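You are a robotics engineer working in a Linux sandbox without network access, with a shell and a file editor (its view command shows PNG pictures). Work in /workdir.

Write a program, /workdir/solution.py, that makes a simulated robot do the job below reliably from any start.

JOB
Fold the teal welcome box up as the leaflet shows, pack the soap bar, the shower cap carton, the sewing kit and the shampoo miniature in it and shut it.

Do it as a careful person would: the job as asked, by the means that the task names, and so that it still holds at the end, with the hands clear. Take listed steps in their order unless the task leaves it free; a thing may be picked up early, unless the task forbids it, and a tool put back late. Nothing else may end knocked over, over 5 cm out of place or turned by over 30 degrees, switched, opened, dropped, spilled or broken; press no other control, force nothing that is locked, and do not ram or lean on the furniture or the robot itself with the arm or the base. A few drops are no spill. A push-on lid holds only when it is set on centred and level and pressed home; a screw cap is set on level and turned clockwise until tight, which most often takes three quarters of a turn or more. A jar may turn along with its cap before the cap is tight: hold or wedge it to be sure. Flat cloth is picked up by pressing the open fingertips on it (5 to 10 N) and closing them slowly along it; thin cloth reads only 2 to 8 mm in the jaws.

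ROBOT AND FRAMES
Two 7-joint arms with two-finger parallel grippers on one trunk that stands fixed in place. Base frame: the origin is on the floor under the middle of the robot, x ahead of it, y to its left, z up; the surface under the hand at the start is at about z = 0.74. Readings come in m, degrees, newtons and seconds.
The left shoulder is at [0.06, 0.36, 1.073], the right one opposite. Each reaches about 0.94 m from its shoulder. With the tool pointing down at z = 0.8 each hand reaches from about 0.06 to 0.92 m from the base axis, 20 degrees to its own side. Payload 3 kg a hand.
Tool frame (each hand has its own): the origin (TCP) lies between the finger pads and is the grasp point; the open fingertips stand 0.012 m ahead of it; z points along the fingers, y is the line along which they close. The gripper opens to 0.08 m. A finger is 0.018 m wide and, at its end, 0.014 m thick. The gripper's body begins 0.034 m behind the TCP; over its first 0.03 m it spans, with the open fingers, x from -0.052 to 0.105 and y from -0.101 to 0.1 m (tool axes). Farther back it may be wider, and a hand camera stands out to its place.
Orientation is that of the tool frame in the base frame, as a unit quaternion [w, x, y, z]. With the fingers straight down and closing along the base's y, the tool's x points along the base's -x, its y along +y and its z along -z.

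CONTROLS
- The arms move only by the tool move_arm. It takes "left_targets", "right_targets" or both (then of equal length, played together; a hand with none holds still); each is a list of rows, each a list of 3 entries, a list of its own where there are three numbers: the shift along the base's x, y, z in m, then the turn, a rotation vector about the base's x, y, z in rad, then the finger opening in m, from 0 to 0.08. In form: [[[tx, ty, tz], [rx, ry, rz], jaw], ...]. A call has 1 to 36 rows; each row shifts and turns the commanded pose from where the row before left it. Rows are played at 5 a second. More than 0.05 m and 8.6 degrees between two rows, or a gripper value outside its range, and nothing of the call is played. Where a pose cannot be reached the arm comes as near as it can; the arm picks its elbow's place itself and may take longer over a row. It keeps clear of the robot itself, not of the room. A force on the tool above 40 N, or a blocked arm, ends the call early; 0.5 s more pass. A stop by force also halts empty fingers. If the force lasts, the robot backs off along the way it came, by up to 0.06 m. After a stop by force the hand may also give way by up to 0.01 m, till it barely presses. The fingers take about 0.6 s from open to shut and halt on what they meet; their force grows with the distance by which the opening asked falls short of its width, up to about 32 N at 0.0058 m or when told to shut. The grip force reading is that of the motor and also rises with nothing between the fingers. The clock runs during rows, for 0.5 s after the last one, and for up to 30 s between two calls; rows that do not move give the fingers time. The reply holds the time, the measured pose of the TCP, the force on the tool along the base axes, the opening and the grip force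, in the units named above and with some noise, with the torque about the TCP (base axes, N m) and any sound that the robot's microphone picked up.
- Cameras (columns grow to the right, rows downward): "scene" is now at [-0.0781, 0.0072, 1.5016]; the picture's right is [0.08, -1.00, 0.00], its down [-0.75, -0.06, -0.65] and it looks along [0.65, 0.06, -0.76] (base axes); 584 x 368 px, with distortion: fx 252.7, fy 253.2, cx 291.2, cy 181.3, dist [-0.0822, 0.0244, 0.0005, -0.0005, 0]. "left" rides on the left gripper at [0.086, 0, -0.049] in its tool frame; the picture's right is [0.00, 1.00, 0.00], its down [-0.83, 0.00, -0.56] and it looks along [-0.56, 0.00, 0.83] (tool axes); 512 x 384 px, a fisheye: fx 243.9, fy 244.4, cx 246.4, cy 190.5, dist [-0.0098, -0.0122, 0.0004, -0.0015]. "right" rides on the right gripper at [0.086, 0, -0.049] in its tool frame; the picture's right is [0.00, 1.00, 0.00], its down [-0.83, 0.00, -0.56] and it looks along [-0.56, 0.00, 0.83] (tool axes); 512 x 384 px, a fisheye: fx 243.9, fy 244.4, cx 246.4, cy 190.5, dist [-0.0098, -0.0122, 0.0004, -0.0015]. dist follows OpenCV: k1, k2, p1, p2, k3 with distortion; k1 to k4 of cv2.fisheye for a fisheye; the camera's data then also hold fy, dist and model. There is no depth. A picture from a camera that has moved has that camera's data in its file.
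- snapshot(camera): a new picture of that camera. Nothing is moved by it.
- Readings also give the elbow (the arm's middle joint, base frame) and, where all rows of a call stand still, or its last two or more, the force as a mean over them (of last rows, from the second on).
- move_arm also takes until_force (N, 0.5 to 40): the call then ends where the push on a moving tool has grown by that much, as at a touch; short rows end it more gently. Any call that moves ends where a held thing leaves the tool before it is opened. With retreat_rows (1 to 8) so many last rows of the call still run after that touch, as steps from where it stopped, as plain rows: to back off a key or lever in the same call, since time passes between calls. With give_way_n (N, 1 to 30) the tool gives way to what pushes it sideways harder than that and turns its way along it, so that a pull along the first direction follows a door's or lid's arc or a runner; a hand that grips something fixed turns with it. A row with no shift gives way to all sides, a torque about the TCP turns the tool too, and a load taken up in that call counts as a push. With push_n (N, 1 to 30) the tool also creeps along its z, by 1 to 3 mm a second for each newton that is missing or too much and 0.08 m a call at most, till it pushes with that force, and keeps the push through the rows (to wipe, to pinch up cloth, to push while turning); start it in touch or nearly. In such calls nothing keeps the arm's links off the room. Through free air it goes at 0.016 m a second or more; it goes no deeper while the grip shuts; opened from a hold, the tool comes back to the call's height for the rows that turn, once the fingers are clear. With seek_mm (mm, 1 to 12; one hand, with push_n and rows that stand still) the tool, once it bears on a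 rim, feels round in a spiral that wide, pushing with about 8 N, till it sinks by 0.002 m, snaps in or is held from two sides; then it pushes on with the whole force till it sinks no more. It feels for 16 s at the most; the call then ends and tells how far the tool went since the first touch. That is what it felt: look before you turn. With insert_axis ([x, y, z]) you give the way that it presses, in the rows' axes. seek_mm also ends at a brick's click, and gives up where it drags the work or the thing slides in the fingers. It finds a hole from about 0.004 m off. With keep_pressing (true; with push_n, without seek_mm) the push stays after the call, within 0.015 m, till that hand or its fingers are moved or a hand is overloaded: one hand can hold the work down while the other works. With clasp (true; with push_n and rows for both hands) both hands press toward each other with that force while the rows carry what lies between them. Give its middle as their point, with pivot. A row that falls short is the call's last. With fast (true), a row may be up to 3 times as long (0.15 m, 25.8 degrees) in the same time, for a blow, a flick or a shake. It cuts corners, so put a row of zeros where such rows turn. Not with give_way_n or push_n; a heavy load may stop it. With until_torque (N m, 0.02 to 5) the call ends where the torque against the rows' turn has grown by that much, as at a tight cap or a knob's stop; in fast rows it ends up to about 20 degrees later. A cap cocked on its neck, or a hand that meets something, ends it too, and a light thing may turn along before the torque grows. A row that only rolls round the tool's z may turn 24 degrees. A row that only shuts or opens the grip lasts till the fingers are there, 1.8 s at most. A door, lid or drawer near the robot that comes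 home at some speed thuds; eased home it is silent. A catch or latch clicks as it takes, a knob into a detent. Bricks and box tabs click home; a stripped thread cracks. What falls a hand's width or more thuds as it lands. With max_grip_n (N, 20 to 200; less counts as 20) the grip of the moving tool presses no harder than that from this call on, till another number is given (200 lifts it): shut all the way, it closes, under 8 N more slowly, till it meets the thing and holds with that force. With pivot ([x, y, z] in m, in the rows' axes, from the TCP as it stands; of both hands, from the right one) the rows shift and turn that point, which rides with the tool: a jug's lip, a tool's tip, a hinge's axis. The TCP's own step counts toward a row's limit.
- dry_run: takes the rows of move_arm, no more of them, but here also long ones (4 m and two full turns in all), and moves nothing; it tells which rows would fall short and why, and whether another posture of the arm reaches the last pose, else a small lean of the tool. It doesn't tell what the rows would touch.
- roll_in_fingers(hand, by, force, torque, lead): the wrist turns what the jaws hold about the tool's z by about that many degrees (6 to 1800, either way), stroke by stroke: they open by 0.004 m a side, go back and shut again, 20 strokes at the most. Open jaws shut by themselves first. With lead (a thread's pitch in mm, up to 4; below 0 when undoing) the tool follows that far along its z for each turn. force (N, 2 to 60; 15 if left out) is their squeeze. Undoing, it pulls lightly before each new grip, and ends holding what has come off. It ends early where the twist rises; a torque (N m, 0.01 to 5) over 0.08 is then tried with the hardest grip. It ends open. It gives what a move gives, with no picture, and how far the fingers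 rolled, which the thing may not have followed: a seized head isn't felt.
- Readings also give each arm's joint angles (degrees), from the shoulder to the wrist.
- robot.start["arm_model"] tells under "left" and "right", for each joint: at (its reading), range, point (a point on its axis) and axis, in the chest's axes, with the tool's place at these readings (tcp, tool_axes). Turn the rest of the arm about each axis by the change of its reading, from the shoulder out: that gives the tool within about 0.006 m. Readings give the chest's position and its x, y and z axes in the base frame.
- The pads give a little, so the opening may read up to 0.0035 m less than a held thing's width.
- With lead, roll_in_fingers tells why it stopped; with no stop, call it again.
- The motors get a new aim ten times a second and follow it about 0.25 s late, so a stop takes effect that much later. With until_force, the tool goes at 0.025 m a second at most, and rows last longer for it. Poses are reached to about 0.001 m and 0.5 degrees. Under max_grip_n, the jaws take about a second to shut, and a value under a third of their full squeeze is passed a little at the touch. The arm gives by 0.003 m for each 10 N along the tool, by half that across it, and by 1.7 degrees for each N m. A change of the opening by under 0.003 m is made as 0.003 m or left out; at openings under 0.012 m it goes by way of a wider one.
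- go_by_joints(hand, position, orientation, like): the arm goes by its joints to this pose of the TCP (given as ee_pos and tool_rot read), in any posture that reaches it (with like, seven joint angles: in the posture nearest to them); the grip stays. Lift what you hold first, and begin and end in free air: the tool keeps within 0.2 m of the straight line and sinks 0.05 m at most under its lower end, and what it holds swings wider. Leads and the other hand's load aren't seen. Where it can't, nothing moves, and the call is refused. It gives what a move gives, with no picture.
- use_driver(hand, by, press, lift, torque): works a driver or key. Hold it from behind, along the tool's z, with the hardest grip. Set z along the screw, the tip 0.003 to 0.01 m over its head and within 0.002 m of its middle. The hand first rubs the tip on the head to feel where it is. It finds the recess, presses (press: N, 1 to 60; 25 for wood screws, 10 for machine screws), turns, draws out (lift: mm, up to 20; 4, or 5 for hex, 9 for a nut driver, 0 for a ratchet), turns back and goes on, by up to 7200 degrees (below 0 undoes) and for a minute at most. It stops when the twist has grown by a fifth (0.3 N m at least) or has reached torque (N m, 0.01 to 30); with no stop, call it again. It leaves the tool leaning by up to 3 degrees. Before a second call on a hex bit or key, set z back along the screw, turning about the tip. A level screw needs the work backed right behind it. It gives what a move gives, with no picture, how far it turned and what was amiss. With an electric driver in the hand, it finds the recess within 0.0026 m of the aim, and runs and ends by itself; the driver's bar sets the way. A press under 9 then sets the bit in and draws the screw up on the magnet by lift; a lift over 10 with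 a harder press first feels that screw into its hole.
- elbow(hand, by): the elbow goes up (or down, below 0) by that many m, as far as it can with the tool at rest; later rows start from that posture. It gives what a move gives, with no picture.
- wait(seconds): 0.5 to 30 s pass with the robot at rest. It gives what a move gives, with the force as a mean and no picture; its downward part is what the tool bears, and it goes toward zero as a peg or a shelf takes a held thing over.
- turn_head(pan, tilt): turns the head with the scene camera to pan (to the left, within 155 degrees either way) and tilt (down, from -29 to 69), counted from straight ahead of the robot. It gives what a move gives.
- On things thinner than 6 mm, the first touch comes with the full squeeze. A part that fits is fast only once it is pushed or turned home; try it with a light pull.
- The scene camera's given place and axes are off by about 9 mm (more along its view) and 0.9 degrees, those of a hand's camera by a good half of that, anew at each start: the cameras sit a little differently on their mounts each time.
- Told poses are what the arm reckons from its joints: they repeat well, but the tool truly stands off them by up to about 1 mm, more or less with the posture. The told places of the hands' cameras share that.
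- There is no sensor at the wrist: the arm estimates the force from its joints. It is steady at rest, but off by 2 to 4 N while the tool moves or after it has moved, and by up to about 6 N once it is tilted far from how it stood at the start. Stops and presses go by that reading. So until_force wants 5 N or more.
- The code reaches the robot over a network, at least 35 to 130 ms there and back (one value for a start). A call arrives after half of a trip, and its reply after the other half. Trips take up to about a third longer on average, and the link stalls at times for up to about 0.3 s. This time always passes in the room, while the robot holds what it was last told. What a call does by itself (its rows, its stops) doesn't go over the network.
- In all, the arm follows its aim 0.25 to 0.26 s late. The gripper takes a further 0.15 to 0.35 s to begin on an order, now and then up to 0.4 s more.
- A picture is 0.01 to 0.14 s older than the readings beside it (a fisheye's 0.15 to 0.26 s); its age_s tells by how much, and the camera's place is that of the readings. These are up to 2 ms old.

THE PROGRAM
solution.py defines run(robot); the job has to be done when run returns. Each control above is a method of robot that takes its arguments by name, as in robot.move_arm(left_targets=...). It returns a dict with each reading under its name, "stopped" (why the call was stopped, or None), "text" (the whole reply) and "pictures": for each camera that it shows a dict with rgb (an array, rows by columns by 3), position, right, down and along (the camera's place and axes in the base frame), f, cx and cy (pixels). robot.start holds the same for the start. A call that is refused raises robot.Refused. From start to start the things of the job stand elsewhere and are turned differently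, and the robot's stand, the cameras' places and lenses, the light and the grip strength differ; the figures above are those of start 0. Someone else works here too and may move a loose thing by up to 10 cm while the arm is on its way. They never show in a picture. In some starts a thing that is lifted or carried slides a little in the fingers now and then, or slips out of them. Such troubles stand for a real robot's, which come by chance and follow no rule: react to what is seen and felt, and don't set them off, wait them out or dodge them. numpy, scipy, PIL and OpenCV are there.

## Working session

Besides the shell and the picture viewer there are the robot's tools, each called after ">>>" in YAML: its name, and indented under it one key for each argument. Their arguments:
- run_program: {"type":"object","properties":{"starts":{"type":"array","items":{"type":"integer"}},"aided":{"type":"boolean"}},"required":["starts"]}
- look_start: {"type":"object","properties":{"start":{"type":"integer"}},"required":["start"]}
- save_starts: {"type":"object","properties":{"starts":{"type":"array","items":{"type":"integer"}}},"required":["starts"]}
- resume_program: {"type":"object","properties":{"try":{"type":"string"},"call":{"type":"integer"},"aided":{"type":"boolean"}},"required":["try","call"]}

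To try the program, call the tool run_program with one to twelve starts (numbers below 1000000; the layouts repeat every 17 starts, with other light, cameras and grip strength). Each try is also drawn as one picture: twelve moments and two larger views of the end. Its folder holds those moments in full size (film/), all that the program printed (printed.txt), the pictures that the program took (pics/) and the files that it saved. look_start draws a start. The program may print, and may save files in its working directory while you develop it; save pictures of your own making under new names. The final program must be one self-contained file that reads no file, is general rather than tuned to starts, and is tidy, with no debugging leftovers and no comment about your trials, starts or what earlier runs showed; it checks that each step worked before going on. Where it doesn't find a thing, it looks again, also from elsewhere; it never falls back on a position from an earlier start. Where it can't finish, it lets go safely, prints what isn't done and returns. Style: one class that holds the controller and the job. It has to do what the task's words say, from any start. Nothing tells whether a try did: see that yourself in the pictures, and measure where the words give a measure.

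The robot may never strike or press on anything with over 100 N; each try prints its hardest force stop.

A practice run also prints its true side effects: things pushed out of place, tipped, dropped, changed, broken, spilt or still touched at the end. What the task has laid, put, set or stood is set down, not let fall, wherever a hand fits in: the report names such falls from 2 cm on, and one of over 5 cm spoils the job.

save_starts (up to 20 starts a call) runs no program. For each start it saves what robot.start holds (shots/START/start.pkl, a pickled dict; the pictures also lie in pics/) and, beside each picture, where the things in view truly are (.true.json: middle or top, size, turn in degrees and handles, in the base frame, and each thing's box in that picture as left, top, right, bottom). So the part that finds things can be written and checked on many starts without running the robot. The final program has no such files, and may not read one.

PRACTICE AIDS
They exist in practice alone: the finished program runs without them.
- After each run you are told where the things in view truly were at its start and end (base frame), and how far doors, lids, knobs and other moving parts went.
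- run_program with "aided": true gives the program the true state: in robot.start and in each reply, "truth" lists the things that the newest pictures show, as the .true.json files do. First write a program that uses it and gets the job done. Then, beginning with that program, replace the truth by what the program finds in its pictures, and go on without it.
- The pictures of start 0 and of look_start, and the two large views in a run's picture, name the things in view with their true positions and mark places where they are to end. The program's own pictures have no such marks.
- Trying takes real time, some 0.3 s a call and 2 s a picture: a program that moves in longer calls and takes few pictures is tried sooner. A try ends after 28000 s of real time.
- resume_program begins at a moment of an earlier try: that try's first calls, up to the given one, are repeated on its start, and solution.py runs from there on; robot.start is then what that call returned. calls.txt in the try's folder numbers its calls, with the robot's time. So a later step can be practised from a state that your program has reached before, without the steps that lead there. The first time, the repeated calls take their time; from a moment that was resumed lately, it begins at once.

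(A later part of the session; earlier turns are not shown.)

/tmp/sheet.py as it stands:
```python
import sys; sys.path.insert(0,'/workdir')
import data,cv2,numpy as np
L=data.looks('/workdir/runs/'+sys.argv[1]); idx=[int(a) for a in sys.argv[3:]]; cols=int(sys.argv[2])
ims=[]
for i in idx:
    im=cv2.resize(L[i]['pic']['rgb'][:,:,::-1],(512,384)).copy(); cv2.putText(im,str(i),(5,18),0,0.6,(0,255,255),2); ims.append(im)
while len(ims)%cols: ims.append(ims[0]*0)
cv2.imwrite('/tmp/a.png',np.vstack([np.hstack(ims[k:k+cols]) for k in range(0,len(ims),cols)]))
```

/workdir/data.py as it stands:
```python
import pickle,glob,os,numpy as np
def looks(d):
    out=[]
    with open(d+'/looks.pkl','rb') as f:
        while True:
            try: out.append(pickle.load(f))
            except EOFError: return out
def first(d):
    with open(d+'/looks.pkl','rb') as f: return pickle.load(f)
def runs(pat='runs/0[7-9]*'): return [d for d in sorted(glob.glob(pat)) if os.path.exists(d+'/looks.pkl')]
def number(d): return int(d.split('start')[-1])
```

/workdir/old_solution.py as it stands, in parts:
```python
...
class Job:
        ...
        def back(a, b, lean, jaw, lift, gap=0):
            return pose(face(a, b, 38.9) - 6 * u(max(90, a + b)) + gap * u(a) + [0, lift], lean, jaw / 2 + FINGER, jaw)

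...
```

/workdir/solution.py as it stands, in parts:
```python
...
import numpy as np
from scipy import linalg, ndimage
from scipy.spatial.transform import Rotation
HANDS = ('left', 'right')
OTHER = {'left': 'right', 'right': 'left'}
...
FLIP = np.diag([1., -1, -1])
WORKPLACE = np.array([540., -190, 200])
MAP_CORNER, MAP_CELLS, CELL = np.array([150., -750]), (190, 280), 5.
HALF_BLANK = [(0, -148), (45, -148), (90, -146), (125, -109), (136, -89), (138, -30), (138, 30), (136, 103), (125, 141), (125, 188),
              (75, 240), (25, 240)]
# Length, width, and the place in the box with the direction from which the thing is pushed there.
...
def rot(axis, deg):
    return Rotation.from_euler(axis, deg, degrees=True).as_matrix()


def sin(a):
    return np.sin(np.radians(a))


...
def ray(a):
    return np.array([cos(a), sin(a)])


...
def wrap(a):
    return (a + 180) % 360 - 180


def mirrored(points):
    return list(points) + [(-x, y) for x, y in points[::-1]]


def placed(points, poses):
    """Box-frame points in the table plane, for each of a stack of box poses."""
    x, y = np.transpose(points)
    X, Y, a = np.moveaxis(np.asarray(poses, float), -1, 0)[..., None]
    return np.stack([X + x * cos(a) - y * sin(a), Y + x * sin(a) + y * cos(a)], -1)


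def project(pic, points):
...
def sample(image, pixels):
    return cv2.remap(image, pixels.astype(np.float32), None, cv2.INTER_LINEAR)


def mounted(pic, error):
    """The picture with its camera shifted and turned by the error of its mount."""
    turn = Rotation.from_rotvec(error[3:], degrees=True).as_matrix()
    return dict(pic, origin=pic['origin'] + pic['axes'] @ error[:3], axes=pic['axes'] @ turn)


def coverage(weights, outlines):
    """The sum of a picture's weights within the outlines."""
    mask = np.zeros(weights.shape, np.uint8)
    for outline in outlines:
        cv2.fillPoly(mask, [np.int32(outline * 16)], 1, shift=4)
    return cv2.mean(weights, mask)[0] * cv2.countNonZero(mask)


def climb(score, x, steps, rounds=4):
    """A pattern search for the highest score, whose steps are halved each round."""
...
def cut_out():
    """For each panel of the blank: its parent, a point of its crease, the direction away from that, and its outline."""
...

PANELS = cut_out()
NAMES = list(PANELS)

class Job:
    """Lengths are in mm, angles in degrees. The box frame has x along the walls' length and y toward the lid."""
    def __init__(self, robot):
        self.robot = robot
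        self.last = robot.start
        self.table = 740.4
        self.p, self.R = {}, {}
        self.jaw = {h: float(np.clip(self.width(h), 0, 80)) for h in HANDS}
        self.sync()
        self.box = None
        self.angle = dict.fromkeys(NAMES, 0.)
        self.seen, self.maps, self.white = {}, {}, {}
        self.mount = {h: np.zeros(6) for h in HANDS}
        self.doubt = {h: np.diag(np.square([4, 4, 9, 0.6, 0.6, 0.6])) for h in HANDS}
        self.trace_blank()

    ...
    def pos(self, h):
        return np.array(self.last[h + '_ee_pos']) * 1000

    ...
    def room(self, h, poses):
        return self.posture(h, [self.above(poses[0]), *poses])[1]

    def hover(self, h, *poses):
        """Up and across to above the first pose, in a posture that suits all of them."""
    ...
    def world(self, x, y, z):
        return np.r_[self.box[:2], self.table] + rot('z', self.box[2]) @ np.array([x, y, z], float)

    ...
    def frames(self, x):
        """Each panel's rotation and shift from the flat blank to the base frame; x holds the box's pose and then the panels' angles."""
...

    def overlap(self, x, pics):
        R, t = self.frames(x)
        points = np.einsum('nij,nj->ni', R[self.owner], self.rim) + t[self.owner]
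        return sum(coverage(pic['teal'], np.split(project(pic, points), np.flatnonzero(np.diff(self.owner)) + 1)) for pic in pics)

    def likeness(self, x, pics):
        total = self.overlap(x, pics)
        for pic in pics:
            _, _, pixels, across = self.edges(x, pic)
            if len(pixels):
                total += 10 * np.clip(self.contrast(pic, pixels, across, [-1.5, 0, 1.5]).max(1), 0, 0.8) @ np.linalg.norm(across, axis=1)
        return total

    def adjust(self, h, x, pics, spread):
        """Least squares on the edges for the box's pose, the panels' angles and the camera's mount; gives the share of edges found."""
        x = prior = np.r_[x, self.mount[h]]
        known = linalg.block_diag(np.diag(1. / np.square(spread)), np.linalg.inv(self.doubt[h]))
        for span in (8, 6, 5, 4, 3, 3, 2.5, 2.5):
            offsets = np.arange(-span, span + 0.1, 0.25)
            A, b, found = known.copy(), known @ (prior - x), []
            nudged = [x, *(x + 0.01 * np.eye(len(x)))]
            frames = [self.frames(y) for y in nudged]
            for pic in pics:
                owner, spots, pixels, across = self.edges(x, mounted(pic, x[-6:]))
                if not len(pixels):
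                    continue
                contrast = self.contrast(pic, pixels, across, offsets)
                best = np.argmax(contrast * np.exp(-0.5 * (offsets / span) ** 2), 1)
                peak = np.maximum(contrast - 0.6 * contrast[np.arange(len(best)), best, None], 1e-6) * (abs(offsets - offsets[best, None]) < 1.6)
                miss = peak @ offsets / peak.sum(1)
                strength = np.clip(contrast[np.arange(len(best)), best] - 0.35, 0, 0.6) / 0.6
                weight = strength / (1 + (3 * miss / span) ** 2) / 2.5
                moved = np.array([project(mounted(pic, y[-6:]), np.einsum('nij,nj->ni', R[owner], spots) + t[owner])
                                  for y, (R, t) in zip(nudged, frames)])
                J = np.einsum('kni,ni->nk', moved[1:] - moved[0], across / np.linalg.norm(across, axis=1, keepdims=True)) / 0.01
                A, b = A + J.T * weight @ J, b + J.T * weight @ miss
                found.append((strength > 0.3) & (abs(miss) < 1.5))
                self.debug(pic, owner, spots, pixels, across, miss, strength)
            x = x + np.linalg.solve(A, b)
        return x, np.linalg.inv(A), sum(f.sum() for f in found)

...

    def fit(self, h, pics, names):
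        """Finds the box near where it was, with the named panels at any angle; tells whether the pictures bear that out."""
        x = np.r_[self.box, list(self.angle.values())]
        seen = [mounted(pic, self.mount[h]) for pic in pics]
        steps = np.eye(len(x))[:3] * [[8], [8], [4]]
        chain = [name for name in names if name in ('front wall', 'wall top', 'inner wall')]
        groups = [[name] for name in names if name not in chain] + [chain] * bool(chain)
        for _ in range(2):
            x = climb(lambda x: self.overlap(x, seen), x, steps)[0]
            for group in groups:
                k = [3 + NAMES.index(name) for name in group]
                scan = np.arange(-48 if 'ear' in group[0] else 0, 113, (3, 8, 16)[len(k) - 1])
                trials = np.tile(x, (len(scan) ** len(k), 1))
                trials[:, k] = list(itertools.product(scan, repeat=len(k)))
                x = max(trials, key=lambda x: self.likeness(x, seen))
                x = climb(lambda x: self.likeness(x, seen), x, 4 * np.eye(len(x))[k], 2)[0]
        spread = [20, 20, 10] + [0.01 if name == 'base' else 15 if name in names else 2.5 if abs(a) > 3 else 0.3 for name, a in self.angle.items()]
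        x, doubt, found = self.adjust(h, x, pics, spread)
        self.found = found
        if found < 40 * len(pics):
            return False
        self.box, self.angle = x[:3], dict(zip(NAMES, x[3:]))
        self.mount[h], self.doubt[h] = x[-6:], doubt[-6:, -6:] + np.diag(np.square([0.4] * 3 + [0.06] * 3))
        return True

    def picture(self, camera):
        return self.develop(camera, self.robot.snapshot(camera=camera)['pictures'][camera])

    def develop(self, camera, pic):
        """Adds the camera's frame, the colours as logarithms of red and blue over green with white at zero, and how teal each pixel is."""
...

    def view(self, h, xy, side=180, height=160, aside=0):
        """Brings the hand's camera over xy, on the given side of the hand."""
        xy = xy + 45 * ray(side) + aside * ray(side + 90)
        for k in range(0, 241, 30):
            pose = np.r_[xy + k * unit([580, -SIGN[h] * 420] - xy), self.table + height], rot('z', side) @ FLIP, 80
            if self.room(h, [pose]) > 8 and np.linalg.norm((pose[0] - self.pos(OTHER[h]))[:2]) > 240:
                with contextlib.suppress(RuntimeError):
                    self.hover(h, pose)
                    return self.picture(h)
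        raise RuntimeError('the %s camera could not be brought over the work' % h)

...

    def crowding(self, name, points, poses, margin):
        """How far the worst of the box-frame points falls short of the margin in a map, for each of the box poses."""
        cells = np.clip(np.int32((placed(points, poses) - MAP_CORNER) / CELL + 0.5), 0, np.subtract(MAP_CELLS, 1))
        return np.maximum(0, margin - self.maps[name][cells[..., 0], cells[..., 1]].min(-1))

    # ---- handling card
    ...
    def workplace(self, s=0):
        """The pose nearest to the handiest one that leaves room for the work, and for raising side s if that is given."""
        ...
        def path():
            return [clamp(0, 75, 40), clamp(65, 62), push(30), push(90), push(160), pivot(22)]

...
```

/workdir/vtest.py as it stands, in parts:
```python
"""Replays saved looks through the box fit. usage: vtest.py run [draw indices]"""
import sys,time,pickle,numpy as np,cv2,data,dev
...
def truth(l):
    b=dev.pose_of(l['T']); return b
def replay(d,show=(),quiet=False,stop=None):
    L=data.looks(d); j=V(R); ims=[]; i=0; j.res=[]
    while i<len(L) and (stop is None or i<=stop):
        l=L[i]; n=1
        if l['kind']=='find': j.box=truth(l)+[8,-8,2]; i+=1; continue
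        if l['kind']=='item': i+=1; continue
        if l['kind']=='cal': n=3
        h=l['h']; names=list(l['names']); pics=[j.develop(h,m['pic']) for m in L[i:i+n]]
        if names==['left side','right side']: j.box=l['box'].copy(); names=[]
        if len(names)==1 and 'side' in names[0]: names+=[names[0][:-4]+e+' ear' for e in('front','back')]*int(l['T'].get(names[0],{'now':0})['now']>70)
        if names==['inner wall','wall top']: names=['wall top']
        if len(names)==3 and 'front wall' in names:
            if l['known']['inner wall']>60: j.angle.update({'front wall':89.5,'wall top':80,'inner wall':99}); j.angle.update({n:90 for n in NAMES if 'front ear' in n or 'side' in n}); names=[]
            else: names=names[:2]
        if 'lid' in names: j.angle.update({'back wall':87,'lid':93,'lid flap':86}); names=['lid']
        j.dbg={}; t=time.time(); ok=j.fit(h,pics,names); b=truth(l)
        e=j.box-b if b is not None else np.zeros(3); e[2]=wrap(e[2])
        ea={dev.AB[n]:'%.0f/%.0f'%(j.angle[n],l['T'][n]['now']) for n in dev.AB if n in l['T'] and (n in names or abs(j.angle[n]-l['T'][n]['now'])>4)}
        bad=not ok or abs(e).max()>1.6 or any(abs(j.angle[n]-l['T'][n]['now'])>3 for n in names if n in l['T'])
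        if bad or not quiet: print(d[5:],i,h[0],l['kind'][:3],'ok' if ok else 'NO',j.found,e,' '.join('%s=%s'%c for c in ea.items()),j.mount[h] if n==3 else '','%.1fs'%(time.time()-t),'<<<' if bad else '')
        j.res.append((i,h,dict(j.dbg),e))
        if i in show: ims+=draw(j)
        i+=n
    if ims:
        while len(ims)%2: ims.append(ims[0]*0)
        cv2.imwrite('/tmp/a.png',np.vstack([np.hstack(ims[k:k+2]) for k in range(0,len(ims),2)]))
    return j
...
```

View /tmp/a.png

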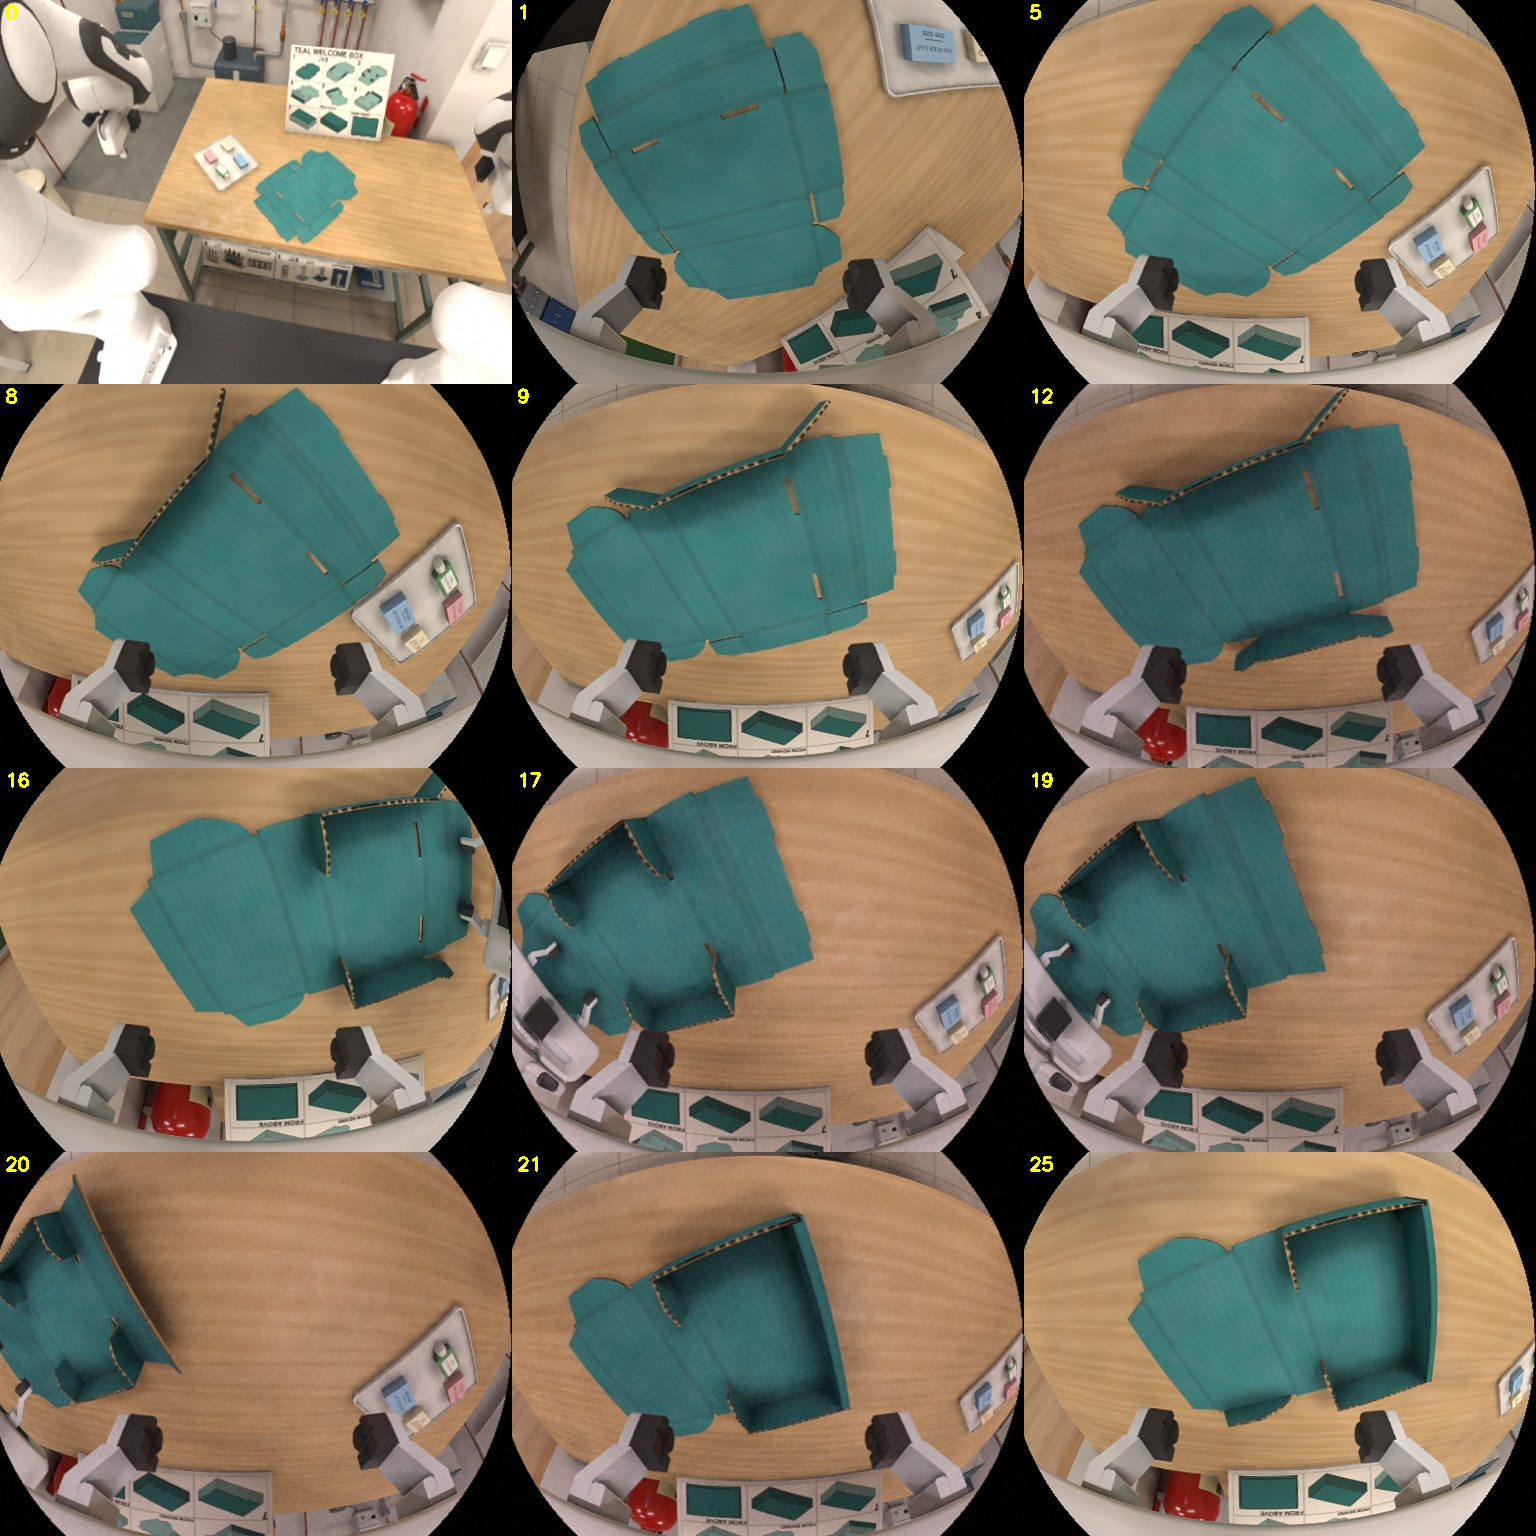

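```bash
cd /workdir; sed -n '/== roll_front/,$p' runs/079_start21/log.txt | cut -c1-170 | tail -24; echo; sed -n '/ flat L/,$p' runs/079_start17/log.txt | cut -c1-150 | tail -14; for s in 19 20 22 25 27; do grep -h -A7 ' shut L' runs/079_start$s/log.txt | grep -c click; done; grep -h 'click' runs/079*/log.txt | head
```

```text
#340 lift 2 L [  -0.1 -106.    45.1] F[-1  1 -2] w40.3 g0 | 541,-190,-160 FW=13 WT=34 IW=6
#342 lift 3 L [ -0.2 -97.8  57.6] F[ 0  3 -2] w40.3 g1 | 541,-190,-160 FW=21 WT=36
#344 lift 4 L [ -0.3 -83.1  69.2] F[ 0 -1 -1] w40.5 g1 | 542,-190,-160 FW=33 WT=40 IW=8
#346 lift 5 L [ -0.4 -64.7  76.2] F[-1 -2  2] w40.5 g1 | 542,-190,-160 FW=45 WT=47 IW=10
   unseen inner wall
#356 locate FW,WT,IW  | 542,-190,-160 FW=24 WT=25
#369 up L [ -0.1 -46.8  59.1] F[ 1 -3  1] w12.6 g0 | 542,-190,-160 lfe=91 rfe=90 FW=91 WT=48 BW=2
#371 flat L [ -0.7 -39.7  46. ] F[ 1 -1  5] w12.4 g0 | 542,-190,-160 lfe=94 rfe=93 WT=77 BW=-0
#373 pinch 86 L [ -1.2 -50.   47.2] F[-1  1  3] w42.6 g0 | 542,-190,-160 LS=88 lfe=89 rfe=89 FW=84 WT=83
#375 pinch 92 L [ -1.1 -49.5  41.2] F[0 2 4] w45.5 g0 | 542,-190,-160 FW=86 WT=86
#377 pinch 105 L [ -0.9 -45.3  34.9] F[0 2 4] w39.8 g0 | 542,-190,-160 LS=90 rfe=90 FW=88 WT=94
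#379 pinch 120 L [ -1.1 -43.9  29.1] F[0 0 7] w36.8 g0 | 542,-190,-160 WT=98 IW=16
#386 pinch 135 L [ -1.4 -44.6  23.4] F[ 1 -2  9] w33.6 g1 | 542,-190,-160 RS=90 FW=91 IW=27
#388 pinch 142 L [ -1.4 -44.1  17.3] F[1 1 7] w33.6 g2 | 542,-190,-160 IW=37
#395 shut L [ -1.1 -51.9  10.3] F[1 4 8] w22.3 g16 | 541,-188,-160 FW=88 WT=96 IW=61
#400 again L [ -1.  -55.2  12.9] F[1 2 3] w19.3 g16 | 540,-186,-160 WT=86 IW=77
#402 push 6 L [ -1.1 -54.8  10.7] F[1 1 8] w19.1 g14 | 540,-187,-160 WT=82 IW=80
#404 push 5 L [ -1.1 -54.6  10.5] F[ 0 -2 11] w20.0 g17 | 540,-187,-160 FW=91 WT=80 IW=83
#406 push 4 L [ -1.  -54.7  10.4] F[ 1 -5 14] w21.4 g17 | 540,-187,-160 lfe=93 rfe=93
#408 push 3 L [ -1.1 -54.3   9.8] F[ 1 -4 14] w23.5 g17 | 541,-188,-160 
#410 push 2 L [ -1.1 -55.    9.1] F[ 0 -4 17] w23.7 g15 | 541,-188,-160 WT=76 IW=89
#416 locate FW,WT,IW  | 540,-188,-160 lfe=90 rfe=90 WT=70 IW=108
RuntimeError('the tabs did not lock') [('<module>', 2), ('roll_front', 636)]
end #416 744.6 real 1096

#360 flat L [ -0.8 -39.9  45.1] F[ 1 -4  6] w11.8 g0 | 530,-201,-160 lfe=98 rfe=97 WT=77 BW=-0
#362 pinch 86 L [ -0.5 -49.8  46.3] F[0 0 2] w43.3 g1 | 530,-201,-160 lfe=89 rfe=89 FW=84 WT=82
#364 pinch 92 L [ -0.4 -49.6  40.5] F[-1  0  2] w46.4 g0 | 530,-201,-160 LS=88 lfe=91 rfe=91 FW=86 WT=85
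#366 pinch 105 L [ -0.2 -45.6  34.6] F[2 0 4] w39.5 g0 | 530,-201,-160 LS=90 WT=94
#368 pinch 120 L [ -0.5 -44.1  28.6] F[ 1 -2  8] w36.5 g0 | 530,-201,-160 FW=87 WT=98 IW=16
#375 pinch 135 L [ -0.7 -44.3  20.7] F[ 1 -1  5] w33.4 g1 | 530,-203,-160 RS=91 lfe=89 IW=36
#377 pinch 142 L [ -0.4 -44.2  15.1] F[ 3 -1  5] w33.8 g2 | 530,-202,-160 IW=41
   ! #378 stopped in row 6 (left hand): the held thing left the tool; the commanded pose is now the measured one
   ! #379 stopped in row 3 (left hand): the held thing left the tool; the commanded pose is now the measured one
RuntimeError('the fingers were stopped at the front wall') [('<module>', 2), ('roll_front', 633), ('lock_front', 555), ('pinch', 549)]
end #379 713.0 real 1021
1
1
1
1
1
   ! #402 heard: click, click
   ! #355 heard: click, click
   ! #393 heard: click, click
   ! #351 heard: click, click
   ! #393 heard: click, click
```

```bash
cd /workdir; cp solution.py sol_v1.py; python - <<'E'
import re
s=open('solution.py').read()
a=s.index("    def fit(self, h, pics, names):"); b=s.index("    def picture(self, camera):")
s=s[:a]+'''    def misfit(self, x, pic):
        """How many pixels well within the box's silhouette, or next to it, have the wrong colour: their shares of the silhouette."""
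        mask = filled(pic['teal'].shape, self.silhouette(x, pic))
        depth = ndimage.distance_transform_edt(mask) - ndimage.distance_transform_edt(1 - mask)
        inner, outer = (depth > 2) & (depth < 10) & (pic['valid'] > 0), (depth < -2) & (depth > -10) & (pic['valid'] > 0)
        return [(pic['teal'][ring] * sign > 0).sum() / (ring.sum() + 1) for ring, sign in ((inner, -1), (outer, 1))]

    def search(self, pics):
        """The pose of the box that suits the pictures best, wherever it lies on the table."""
        teal = sum(sample(pic['teal'], project(pic, np.dstack([GRID, np.full(MAP_CELLS, self.table)]))) for pic in pics) > 0
        labels, _ = ndimage.label(ndimage.binary_opening(teal, iterations=4))
        sizes = np.bincount(labels.ravel())[1:] * CELL ** 2
        starts = [np.r_[GRID[labels == k + 1].mean(0) - 30 * ray(yaw + 90), yaw, list(self.angle.values())]
                  for k in np.flatnonzero(sizes > 12000) for yaw in range(0, 360, 30)]
        if not starts:
            return None
        steps = np.eye(len(starts[0]))[:3] * [[12], [12], [8]]
        return max((climb(lambda x: self.overlap(x, pics), x, steps, 3) for x in starts), key=lambda found: found[1])[0][:3]

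    def fit(self, h, pics, pose, names=()):
        """Finds the box near the pose, with the named panels at any angle; tells whether the pictures bear that out."""
        x = np.r_[pose, list(self.angle.values())]
        seen = [mounted(pic, self.mount.get(h, np.zeros(6))) for pic in pics]
        axis = dict(zip(NAMES, np.eye(len(x))[3:]))
        groups = [[(axis[name], range(-48 if 'ear' in name else 0, 113, 3))] for name in names if 'wall' not in name]
        for name in names:
            if name.endswith('side'):
                ears = [name.replace('side', end + ' ear') for end in ('front', 'back')]
                groups.insert(0, [(axis[name], range(0, 101, 4)), (axis[ears[0]] + axis[ears[1]], range(-36, 1, 12))])
                groups += [[(axis[ear], range(-48, 4, 3))] for ear in ears]
                names = [*names, *ears]
        walls = [name for name in names if 'wall' in name]
        groups += [[(axis[name], range(0, 101, 2 * len(walls) ** 2)) for name in walls]] * bool(walls)
        for _ in range(2):
            x = climb(lambda x: self.overlap(x, seen), x, np.eye(len(x))[:3] * [[8], [8], [4]])[0]
            for group in groups:
                axes, scans = map(np.array, zip(*[(a, None) for a, _ in group]))[0], [scan for _, scan in group]
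                trials = x * (1 - axes.sum(0)) + np.array(list(itertools.product(*scans))) @ axes
                x = max(trials, key=lambda x: self.likeness(x, seen))
                x = climb(lambda x: self.likeness(x, seen), x, 4 * axes, 2)[0]
        spread = [20, 20, 10] + [0.01 if name == 'base' else 15 if name in names else 2.5 if abs(a) > 3 else 0.3 for name, a in self.angle.items()]
        x, mount, found = self.adjust(h, x, pics, spread)
        misfit = np.mean([self.misfit(x, mounted(pic, mount)) for pic in pics], 0)
        self.found = found, misfit
        if found < 30 * len(pics) or misfit[0] > 0.5 or misfit[1] > 0.3:
            return False
        self.box, self.angle = x[:3], dict(zip(NAMES, x[3:]))
        self.mount.setdefault(h, mount)
        return True

'''+s[b:]
s=s.replace("axes, scans = map(np.array, zip(*[(a, None) for a, _ in group]))[0], [scan for _, scan in group]","axes, scans = np.array([a for a, _ in group]), [scan for _, scan in group]")
s=s.replace('''def coverage(weights, outlines):
    """The sum of a picture's weights within the outlines."""
    mask = np.zeros(weights.shape, np.uint8)
    for outline in outlines:
        cv2.fillPoly(mask, [np.int32(outline * 16)], 1, shift=4)
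''','''def filled(shape, outlines):
    mask = np.zeros(shape, np.uint8)
    for outline in outlines:
        cv2.fillPoly(mask, [np.int32(outline * 16)], 1, shift=4)
    return mask


def coverage(weights, outlines):
    """The sum of a picture's weights within the outlines."""
    mask = filled(weights.shape, outlines)
''')
s=s.replace('''    def overlap(self, x, pics):
        R, t = self.frames(x)
        points = np.einsum('nij,nj->ni', R[self.owner], self.rim) + t[self.owner]
        return sum(coverage(pic['teal'], np.split(project(pic, points), np.flatnonzero(np.diff(self.owner)) + 1)) for pic in pics)
''','''    def silhouette(self, x, pic):
        R, t = self.frames(x)
        points = np.einsum('nij,nj->ni', R[self.owner], self.rim) + t[self.owner]
        return np.split(project(pic, points), np.flatnonzero(np.diff(self.owner)) + 1)

    def overlap(self, x, pics):
        return sum(coverage(pic['teal'], self.silhouette(x, pic)) for pic in pics)
''')
s=s.replace("total += 10 * np.clip","total += 3 * np.clip")
s=s.replace('''        x = prior = np.r_[x, self.mount[h]]
        known = linalg.block_diag(np.diag(1. / np.square(spread)), np.linalg.inv(self.doubt[h]))
''','''        x = prior = np.r_[x, self.mount.get(h, np.zeros(6))]
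        known = np.diag(1. / np.square([*spread, *([0.4] * 3 + [0.08] * 3 if h in self.mount else [4, 4, 9] + [0.6] * 3)]))
''')
s=s.replace("        return x, np.linalg.inv(A), sum(f.sum() for f in found)","        return x[:-6], x[-6:], sum(f.sum() for f in found)")
s=s.replace("camera's mount; gives the share of edges found.","camera's mount; also counts the edge points found.")
s=s.replace('''        self.seen, self.maps, self.white = {}, {}, {}
        self.mount = {h: np.zeros(6) for h in HANDS}
        self.doubt = {h: np.diag(np.square([4, 4, 9, 0.6, 0.6, 0.6])) for h in HANDS}
''','''        self.seen, self.maps, self.white, self.mount = {}, {}, {}, {}
''')
s=s.replace("from scipy import linalg, ndimage","from scipy import ndimage")
s=s.replace("MAP_CORNER, MAP_CELLS, CELL = np.array([150., -750]), (190, 280), 5.\n","MAP_CORNER, MAP_CELLS, CELL = np.array([150., -750]), (190, 280), 5.\nGRID = MAP_CORNER + CELL * np.moveaxis(np.indices(MAP_CELLS), 0, -1)\n")
open('solution.py','w').write(s)

v=open('vtest.py').read()
v=v.replace("        if len(names)==1 and 'side' in names[0]: names+=[names[0][:-4]+e+' ear' for e in('front','back')]*int(l['T'].get(names[0],{'now':0})['now']>70)\n","")
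v=v.replace("ok=j.fit(h,pics,names)","ok=j.fit(h,pics,j.box,names)").replace("j.found,e,","j.found[0],(100*j.found[1]).round(),e,").replace("j.mount[h] if n==3","j.mount.get(h) if n==3")
v=v.replace("        j.dbg={}; t=time.time();","        if n==1 and h not in j.mount: j.box=truth(l); j.angle.update(l['known']); i+=1; continue\n        j.dbg={}; t=time.time();")
v=v.replace("        j.res.append","        if bad and b is not None: j.box=b; j.angle.update({k:l['T'][k]['now'] for k in dev.AB if k in l['T']})\n        j.res.append")
open('vtest.py','w').write(v)
E
python vtest.py 079_start19
```

```text
079_start19 1 r cal ok 985 [0. 0.] [-0.3 -0.7  0.1]  [ 0.3  3.5 -1.9 -0.5  0.7 -0.6] 0.4s 
079_start19 4 r loc ok 316 [3. 0.] [-0.7 -0.6  0.1] RS=13/15 rfe=7/0  1.1s 
079_start19 5 r loc ok 325 [3. 0.] [-0.9 -0.3  0.1] RS=13/16 rfe=7/0  1.1s <<<
079_start19 6 r loc ok 317 [3. 0.] [-0.8 -0.6  0.1] RS=32/32  1.1s 
079_start19 7 r loc ok 260 [6. 2.] [-1.1 -0.6  0. ] RS=79/78 rfe=2/-9 rbe=31/-9  1.2s 
079_start19 8 r loc ok 334 [9. 1.] [-1.3 -0.7 -0.2] RS=93/93 rfe=0/-34  1.0s 
079_start19 9 r loc ok 348 [8. 1.] [-0.8 -0.4  0. ] rfe=0/-34  0.1s 
079_start19 13 l cal ok 954 [3. 0.] [ 0.2 -0.5  0.3]  [-5.5  4.1 10.3  0.2  0.  -0.5] 0.3s 
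079_start19 16 r loc ok 380 [9. 0.] [-1.  -0.  -0.1] rbe=84/84  0.7s 
079_start19 17 l loc ok 316 [4. 0.] [ 1.2 -0.6  0.4] lfe=85/86  0.7s 
079_start19 18 l loc ok 319 [4. 0.] [1.1 0.1 0.4] lbe=90/86 WT=5/7  0.4s 
079_start19 19 l loc ok 318 [4. 0.] [ 1.1 -0.7  0.4] lbe=91/86 rbe=89/84 WT=20/21  0.4s 
079_start19 20 l loc ok 86 [13. 12.] [ 14.9 -34.4   0.2] lbe=91/86 rbe=89/84 FW=10/26 WT=12/23  1.0s <<<
079_start19 21 l loc ok 300 [13.  0.] [0.6 0.6 0.4]   0.1s 
079_start19 22 r loc ok 296 [13.  0.] [-0.3  0.2 -0.1]   0.1s 
079_start19 23 r loc ok 325 [8. 0.] [-0.9 -0.1 -0.2]   0.4s 
079_start19 24 r loc ok 348 [7. 0.] [-0.7  0.1 -0.2] lw=97/97  0.4s 
079_start19 25 r loc ok 331 [4. 0.] [-1.  -0.1 -0.2] rw=6/5  0.4s 
079_start19 26 r loc ok 349 [5. 0.] [-0.3 -0.3 -0.1] rw=17/17  0.4s 
079_start19 27 r loc ok 381 [7. 0.] [-0.7  0.2  0.1] rw=97/96  0.4s 
079_start19 28 r loc ok 366 [10.  0.] [-0.3  0.   0.1]   0.4s 
079_start19 29 r loc ok 363 [9. 0.] [-0.5  0.4  0.1] FLAP=28/29  0.4s 
079_start19 30 r loc ok 357 [7. 0.] [-0.3  0.4  0.1] FLAP=48/54  0.4s <<<
079_start19 43 l loc ok 304 [16.  0.] [0.2 1.3 0.6]   0.2s 
079_start19 44 l loc ok 282 [11.  0.] [-0.1  2.   0.3] WT=80/86 IW=99/93 LID=95/93 lw=100/96  0.4s <<<
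```

```bash
cd /workdir; python - <<'E'
s=open('solution.py').read()
a=s.index("        axis = dict(zip(NAMES, np.eye"); b=s.index("        spread = [20, 20, 10]")
s=s[:a]+'''        for _ in range(2):
            x = climb(lambda x: self.overlap(x, seen), x, np.eye(len(x))[:3] * [[8], [8], [4]])[0]
            for group, angles in scans(names):
                trials = np.tile(x, (len(angles), 1))
                trials[:, [3 + NAMES.index(name) for name in group]] = angles
                x = max(trials, key=lambda x: self.likeness(x, seen))
'''+s[b:]
s=s.replace('''PANELS = cut_out()
''','''def scans(names):
    """Groups of panels whose angles are sought together, each with the angles to try. An overbent side has its ears bent back."""
    if 'front wall' in names:
        return [(names, list(itertools.product(range(0, 73, 6), range(0, 73, 6))))]
    return [([name, name.replace('side', 'front ear'), name.replace('side', 'back ear')],
             [(a, ear, ear) for a in range(0, 101, 3) for ear in (0, -12, -24, -36) if a > 70 or not ear]) if name.endswith('side')
            else ([name], np.arange(-48 * ('ear' in name), 113, 3)[:, None]) for name in names]


PANELS = cut_out()
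''')
a=s.index("    def view(self, h, xy"); b=s.index("    def crowding(")
s=s[:a]+'''    def view(self, h, xy, bearing, away, height=160):
        """A picture of xy, with the camera at about this bearing and distance from it, or as nearly so as there is room."""
        choices = itertools.product((0, 25, -25, 50, -50, 180, 155, -155, 130, -130), (0, 22, -22, 44, -44), (0, -60, 60, 120))
        for turn, twist, more in sorted(choices, key=lambda c: 50 * abs(sin(c[0])) + abs(c[0]) / 9 + 0.6 * abs(c[1]) + 0.35 * abs(c[2])):
            spot = xy + (away + more) * ray(bearing + turn) - 86 * ray(bearing + turn + twist)
            pose = np.r_[spot, self.table + height], rot('z', bearing + turn + twist) @ FLIP, 80
            if (np.linalg.norm(spot - self.pos(OTHER[h])[:2]) > 250 and self.clearance('tall', spot) > 125 and self.clearance('edge', spot) > -90
                    and self.room(h, [pose]) > 8):
                with contextlib.suppress(RuntimeError):
                    self.hover(h, pose)
                    return self.picture(h)
        raise RuntimeError('the %s camera could not be brought over the work' % h)

    def locate(self, h, *names):
        """Measures the box's pose and the named panels' angles, from across their crease and from along it. A camera's first look
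        has more views, which tell how it sits on its mount."""
        for turn in (0, 45, -45):
            creases = [PANELS[name][1:3] for name in names or ['back wall']]
            xy, bearing = self.world(*np.mean([crease for crease, _ in creases], 0), 0)[:2], self.box[2] + creases[0][1] + turn
            views = [(0, 170, 160), (90, 110, 160)] if h in self.mount else [(0, 170, 160), (120, 110, 230), (240, 130, 170)]
            pics = [self.view(h, xy, bearing + more, away, height) for more, away, height in views]
            if self.fit(h, pics, self.box, names) or self.fit(h, pics, self.search(pics), names):
                return
        raise RuntimeError('the box was not recognised')

    def chart(self, pic, pose):
        """Maps the distances to the table's edge, to whatever lies on it and to what stands at its rim; pic shows the blank at pose."""
        pixels = project(pic, np.dstack([GRID + pose[:2] - self.box[:2], np.full(MAP_CELLS, self.table)]))
        warmth, light = sample(pic['colour'], pixels) @ [1, -1], sample(pic['rgb'], pixels).sum(2)
        gap = CELL * ndimage.distance_transform_edt(1 - filled(MAP_CELLS, [(placed(mirrored(HALF_BLANK), self.box) - MAP_CORNER)[:, ::-1] / CELL]))
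        near = (gap > 15) & (gap < 60)
        wood = ndimage.binary_opening((warmth > 0.62 * np.median(warmth[near])) & (light > 0.5 * np.median(light[near])), iterations=3)
        labels = ndimage.label(wood | (gap < 12))[0]
        wood &= labels == labels[gap == 0][0]
        table = filled(MAP_CELLS, [cv2.convexHull(np.int32(np.argwhere(wood)[:, ::-1]))])
        things = ndimage.binary_opening((table > 0) & ~wood & (gap > 12), iterations=5)
        labels = ndimage.label(things)[0]
        rim = ndimage.binary_dilation(table == 0, iterations=3, border_value=1) & (GRID[..., 0] > pose[0])
        for name, free in (('edge', ndimage.binary_erosion(table, iterations=4)), ('things', ~things),
                           ('tall', ~(things & np.isin(labels, labels[rim])))):
            self.maps[name] = CELL * (ndimage.distance_transform_edt(free) - ndimage.distance_transform_edt(~free))

    def clearance(self, name, points):
        cells = np.clip(np.int32((points - MAP_CORNER) / CELL + 0.5), 0, np.subtract(MAP_CELLS, 1))
        return self.maps[name][cells[..., 0], cells[..., 1]]

'''+s[b:]
s=s.replace('''        cells = np.clip(np.int32((placed(points, poses) - MAP_CORNER) / CELL + 0.5), 0, np.subtract(MAP_CELLS, 1))
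        return np.maximum(0, margin - self.maps[name][cells[..., 0], cells[..., 1]].min(-1))
''','''        return np.maximum(0, margin - self.clearance(name, placed(points, poses)).min(-1))
''')
s=s.replace('''        x = np.r_[pose, list(self.angle.values())]
        seen''','''        if pose is None:
            return False
        x = np.r_[pose, list(self.angle.values())]
        seen''')
open('solution.py','w').write(s)
E
cat > /tmp/maps.py <<'E'
import sys; sys.path.insert(0,'/workdir')
from vtest import *
tiles=[]; D={}
for d in data.runs(): D[data.number(d)]=d
sel=sorted(D.items(),key=lambda t:(t[0]%17,t[0]))
if len(sys.argv)>1: sel=[t for t in sel if str(t[0]) in sys.argv[1:]]
for n,d in sel:
    l=data.first(d); j=Job(R); pic=j.develop('scene',l['pic']); t=time.time(); p=j.search([pic]); b=truth(l); e=p-b; e[2]=wrap(e[2])
    j.box=b; j.chart(pic,p)
    im=sample(pic['rgb'],project(pic,np.dstack([GRID+p[:2]-b[:2],np.full(MAP_CELLS,741.)])))[:,:,::-1].copy()
    im[abs(j.maps['edge'])<6]=(255,0,0); im[abs(j.maps['things'])<6]=(0,255,0); im[abs(j.maps['tall'])<6]=(0,0,255)
    g=j.workplace()
    cv2.polylines(im,[np.int32((placed(mirrored(HALF_BLANK),g)-MAP_CORNER)[:,::-1]/CELL+.5)],True,(0,255,255),1)
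    print(n,n%17,e,g[:2],'%.1fs'%(time.time()-t),j.white['scene'][0]*100)
    im=im[::-1,::-1][25:,20:].copy(); cv2.putText(im,str(n),(3,14),0,0.5,(0,255,255),1); tiles.append(im)
while len(tiles)%5: tiles.append(tiles[0]*0)
cv2.imwrite('/tmp/a.png',np.vstack([np.hstack(tiles[k:k+5]) for k in range(0,len(tiles),5)]))
E
python /tmp/maps.py
```

```text
17 0 [-0.5  8.3  1. ] [ 525. -205.] 0.9s [ 7.3 -8.7]
1 1 [15.3  4.9  0.8] [ 540. -190.] 0.7s [  5.2 -11.8]
19 2 [28.2 -9.8  0. ] [ 540. -190.] 0.8s [ 5.4 -9.3]
3 3 [ 14.8 -16.9  -1.1] [ 500. -190.] 1.1s [-3.4 -3. ]
20 3 [-2.4 -7.9 -1.1] [ 500. -170.] 0.4s [-4.5 -4.7]
4 4 [-0.8  8.9  0.7] [ 540. -190.] 0.7s [-1.4 -2.3]
21 4 [ 20.1 -10.2   0.7] [ 540. -190.] 0.7s [ 3.1 -9.7]
22 5 [-21.7  17.8   1.5] [ 535. -205.] 0.7s [-4.7 -0.2]
6 6 [11.3  8.8 -0.6] [ 525. -225.] 0.7s [ 0.2 -4.7]
7 7 [-20.   -6.4   0.7] [ 550. -205.] 0.8s [-4.9 -0. ]
24 7 [ -0.1 -13.5  -1.3] [ 550. -205.] 0.7s [ 14.6 -16.1]
25 8 [10.2 -2.8  1. ] [ 540. -190.] 0.7s [2.8 4.4]
9 9 [  4.4 -10.4   1. ] [ 540. -190.] 0.7s [-1.3 -3. ]
26 9 [21.2  7.6 -1. ] [ 540. -190.] 0.7s [ 0.1 -6.9]
43 9 [-1.   3.7  1. ] [ 540. -190.] 0.7s [ 0.1 -7.2]
27 10 [ 0.6 19.9 -0.2] [ 540. -190.] 0.8s [ 0.3 -6.7]
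12 12 [-2.3 -3.8  0.3] [ 540. -190.] 0.9s [ 3.1 -3.8]
13 13 [15.3 11.6  0.8] [ 520. -210.] 0.8s [ 3. -8.]
14 14 [ 3.5 -6.4 -0.3] [ 540. -190.] 0.7s [ 0.2 -4.7]
16 16 [ 2.1 -7.4  0.8] [ 500. -175.] 0.7s [ 2.5 -7.2]
```

View /tmp/a.png

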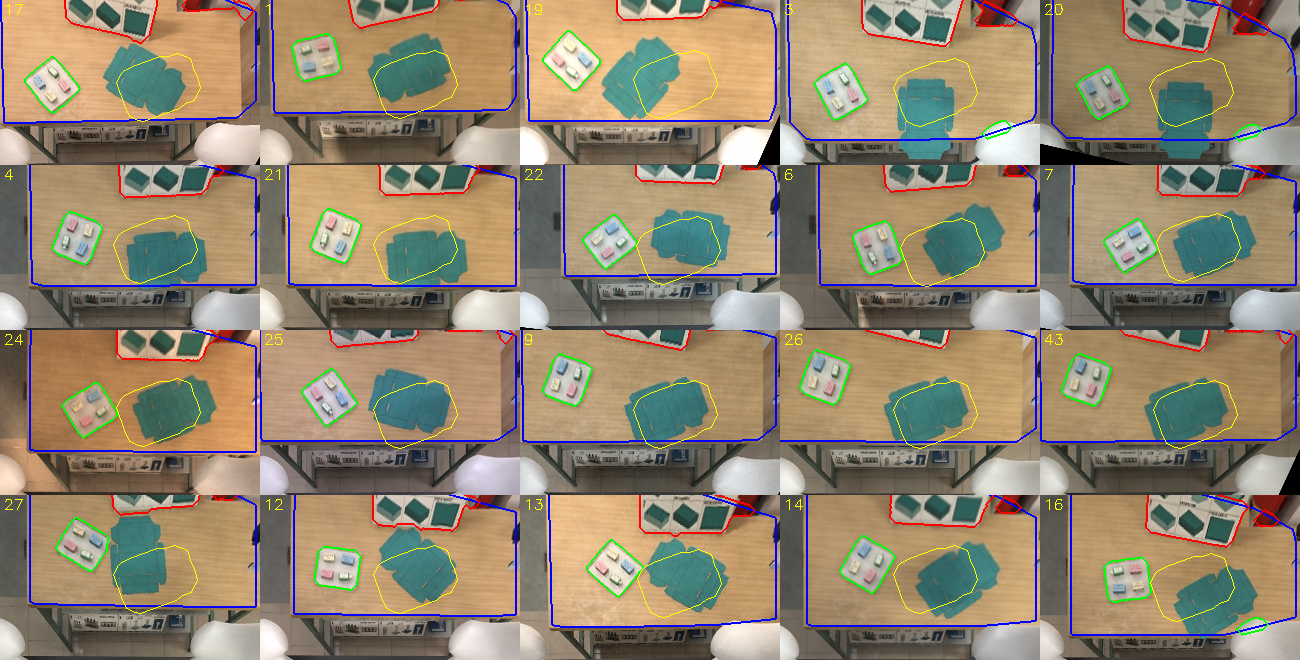

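```bash
cd /workdir; python /tmp/sheet.py 079_start19 3 31 32 35 38 41 42
```

```text
(no output)
```

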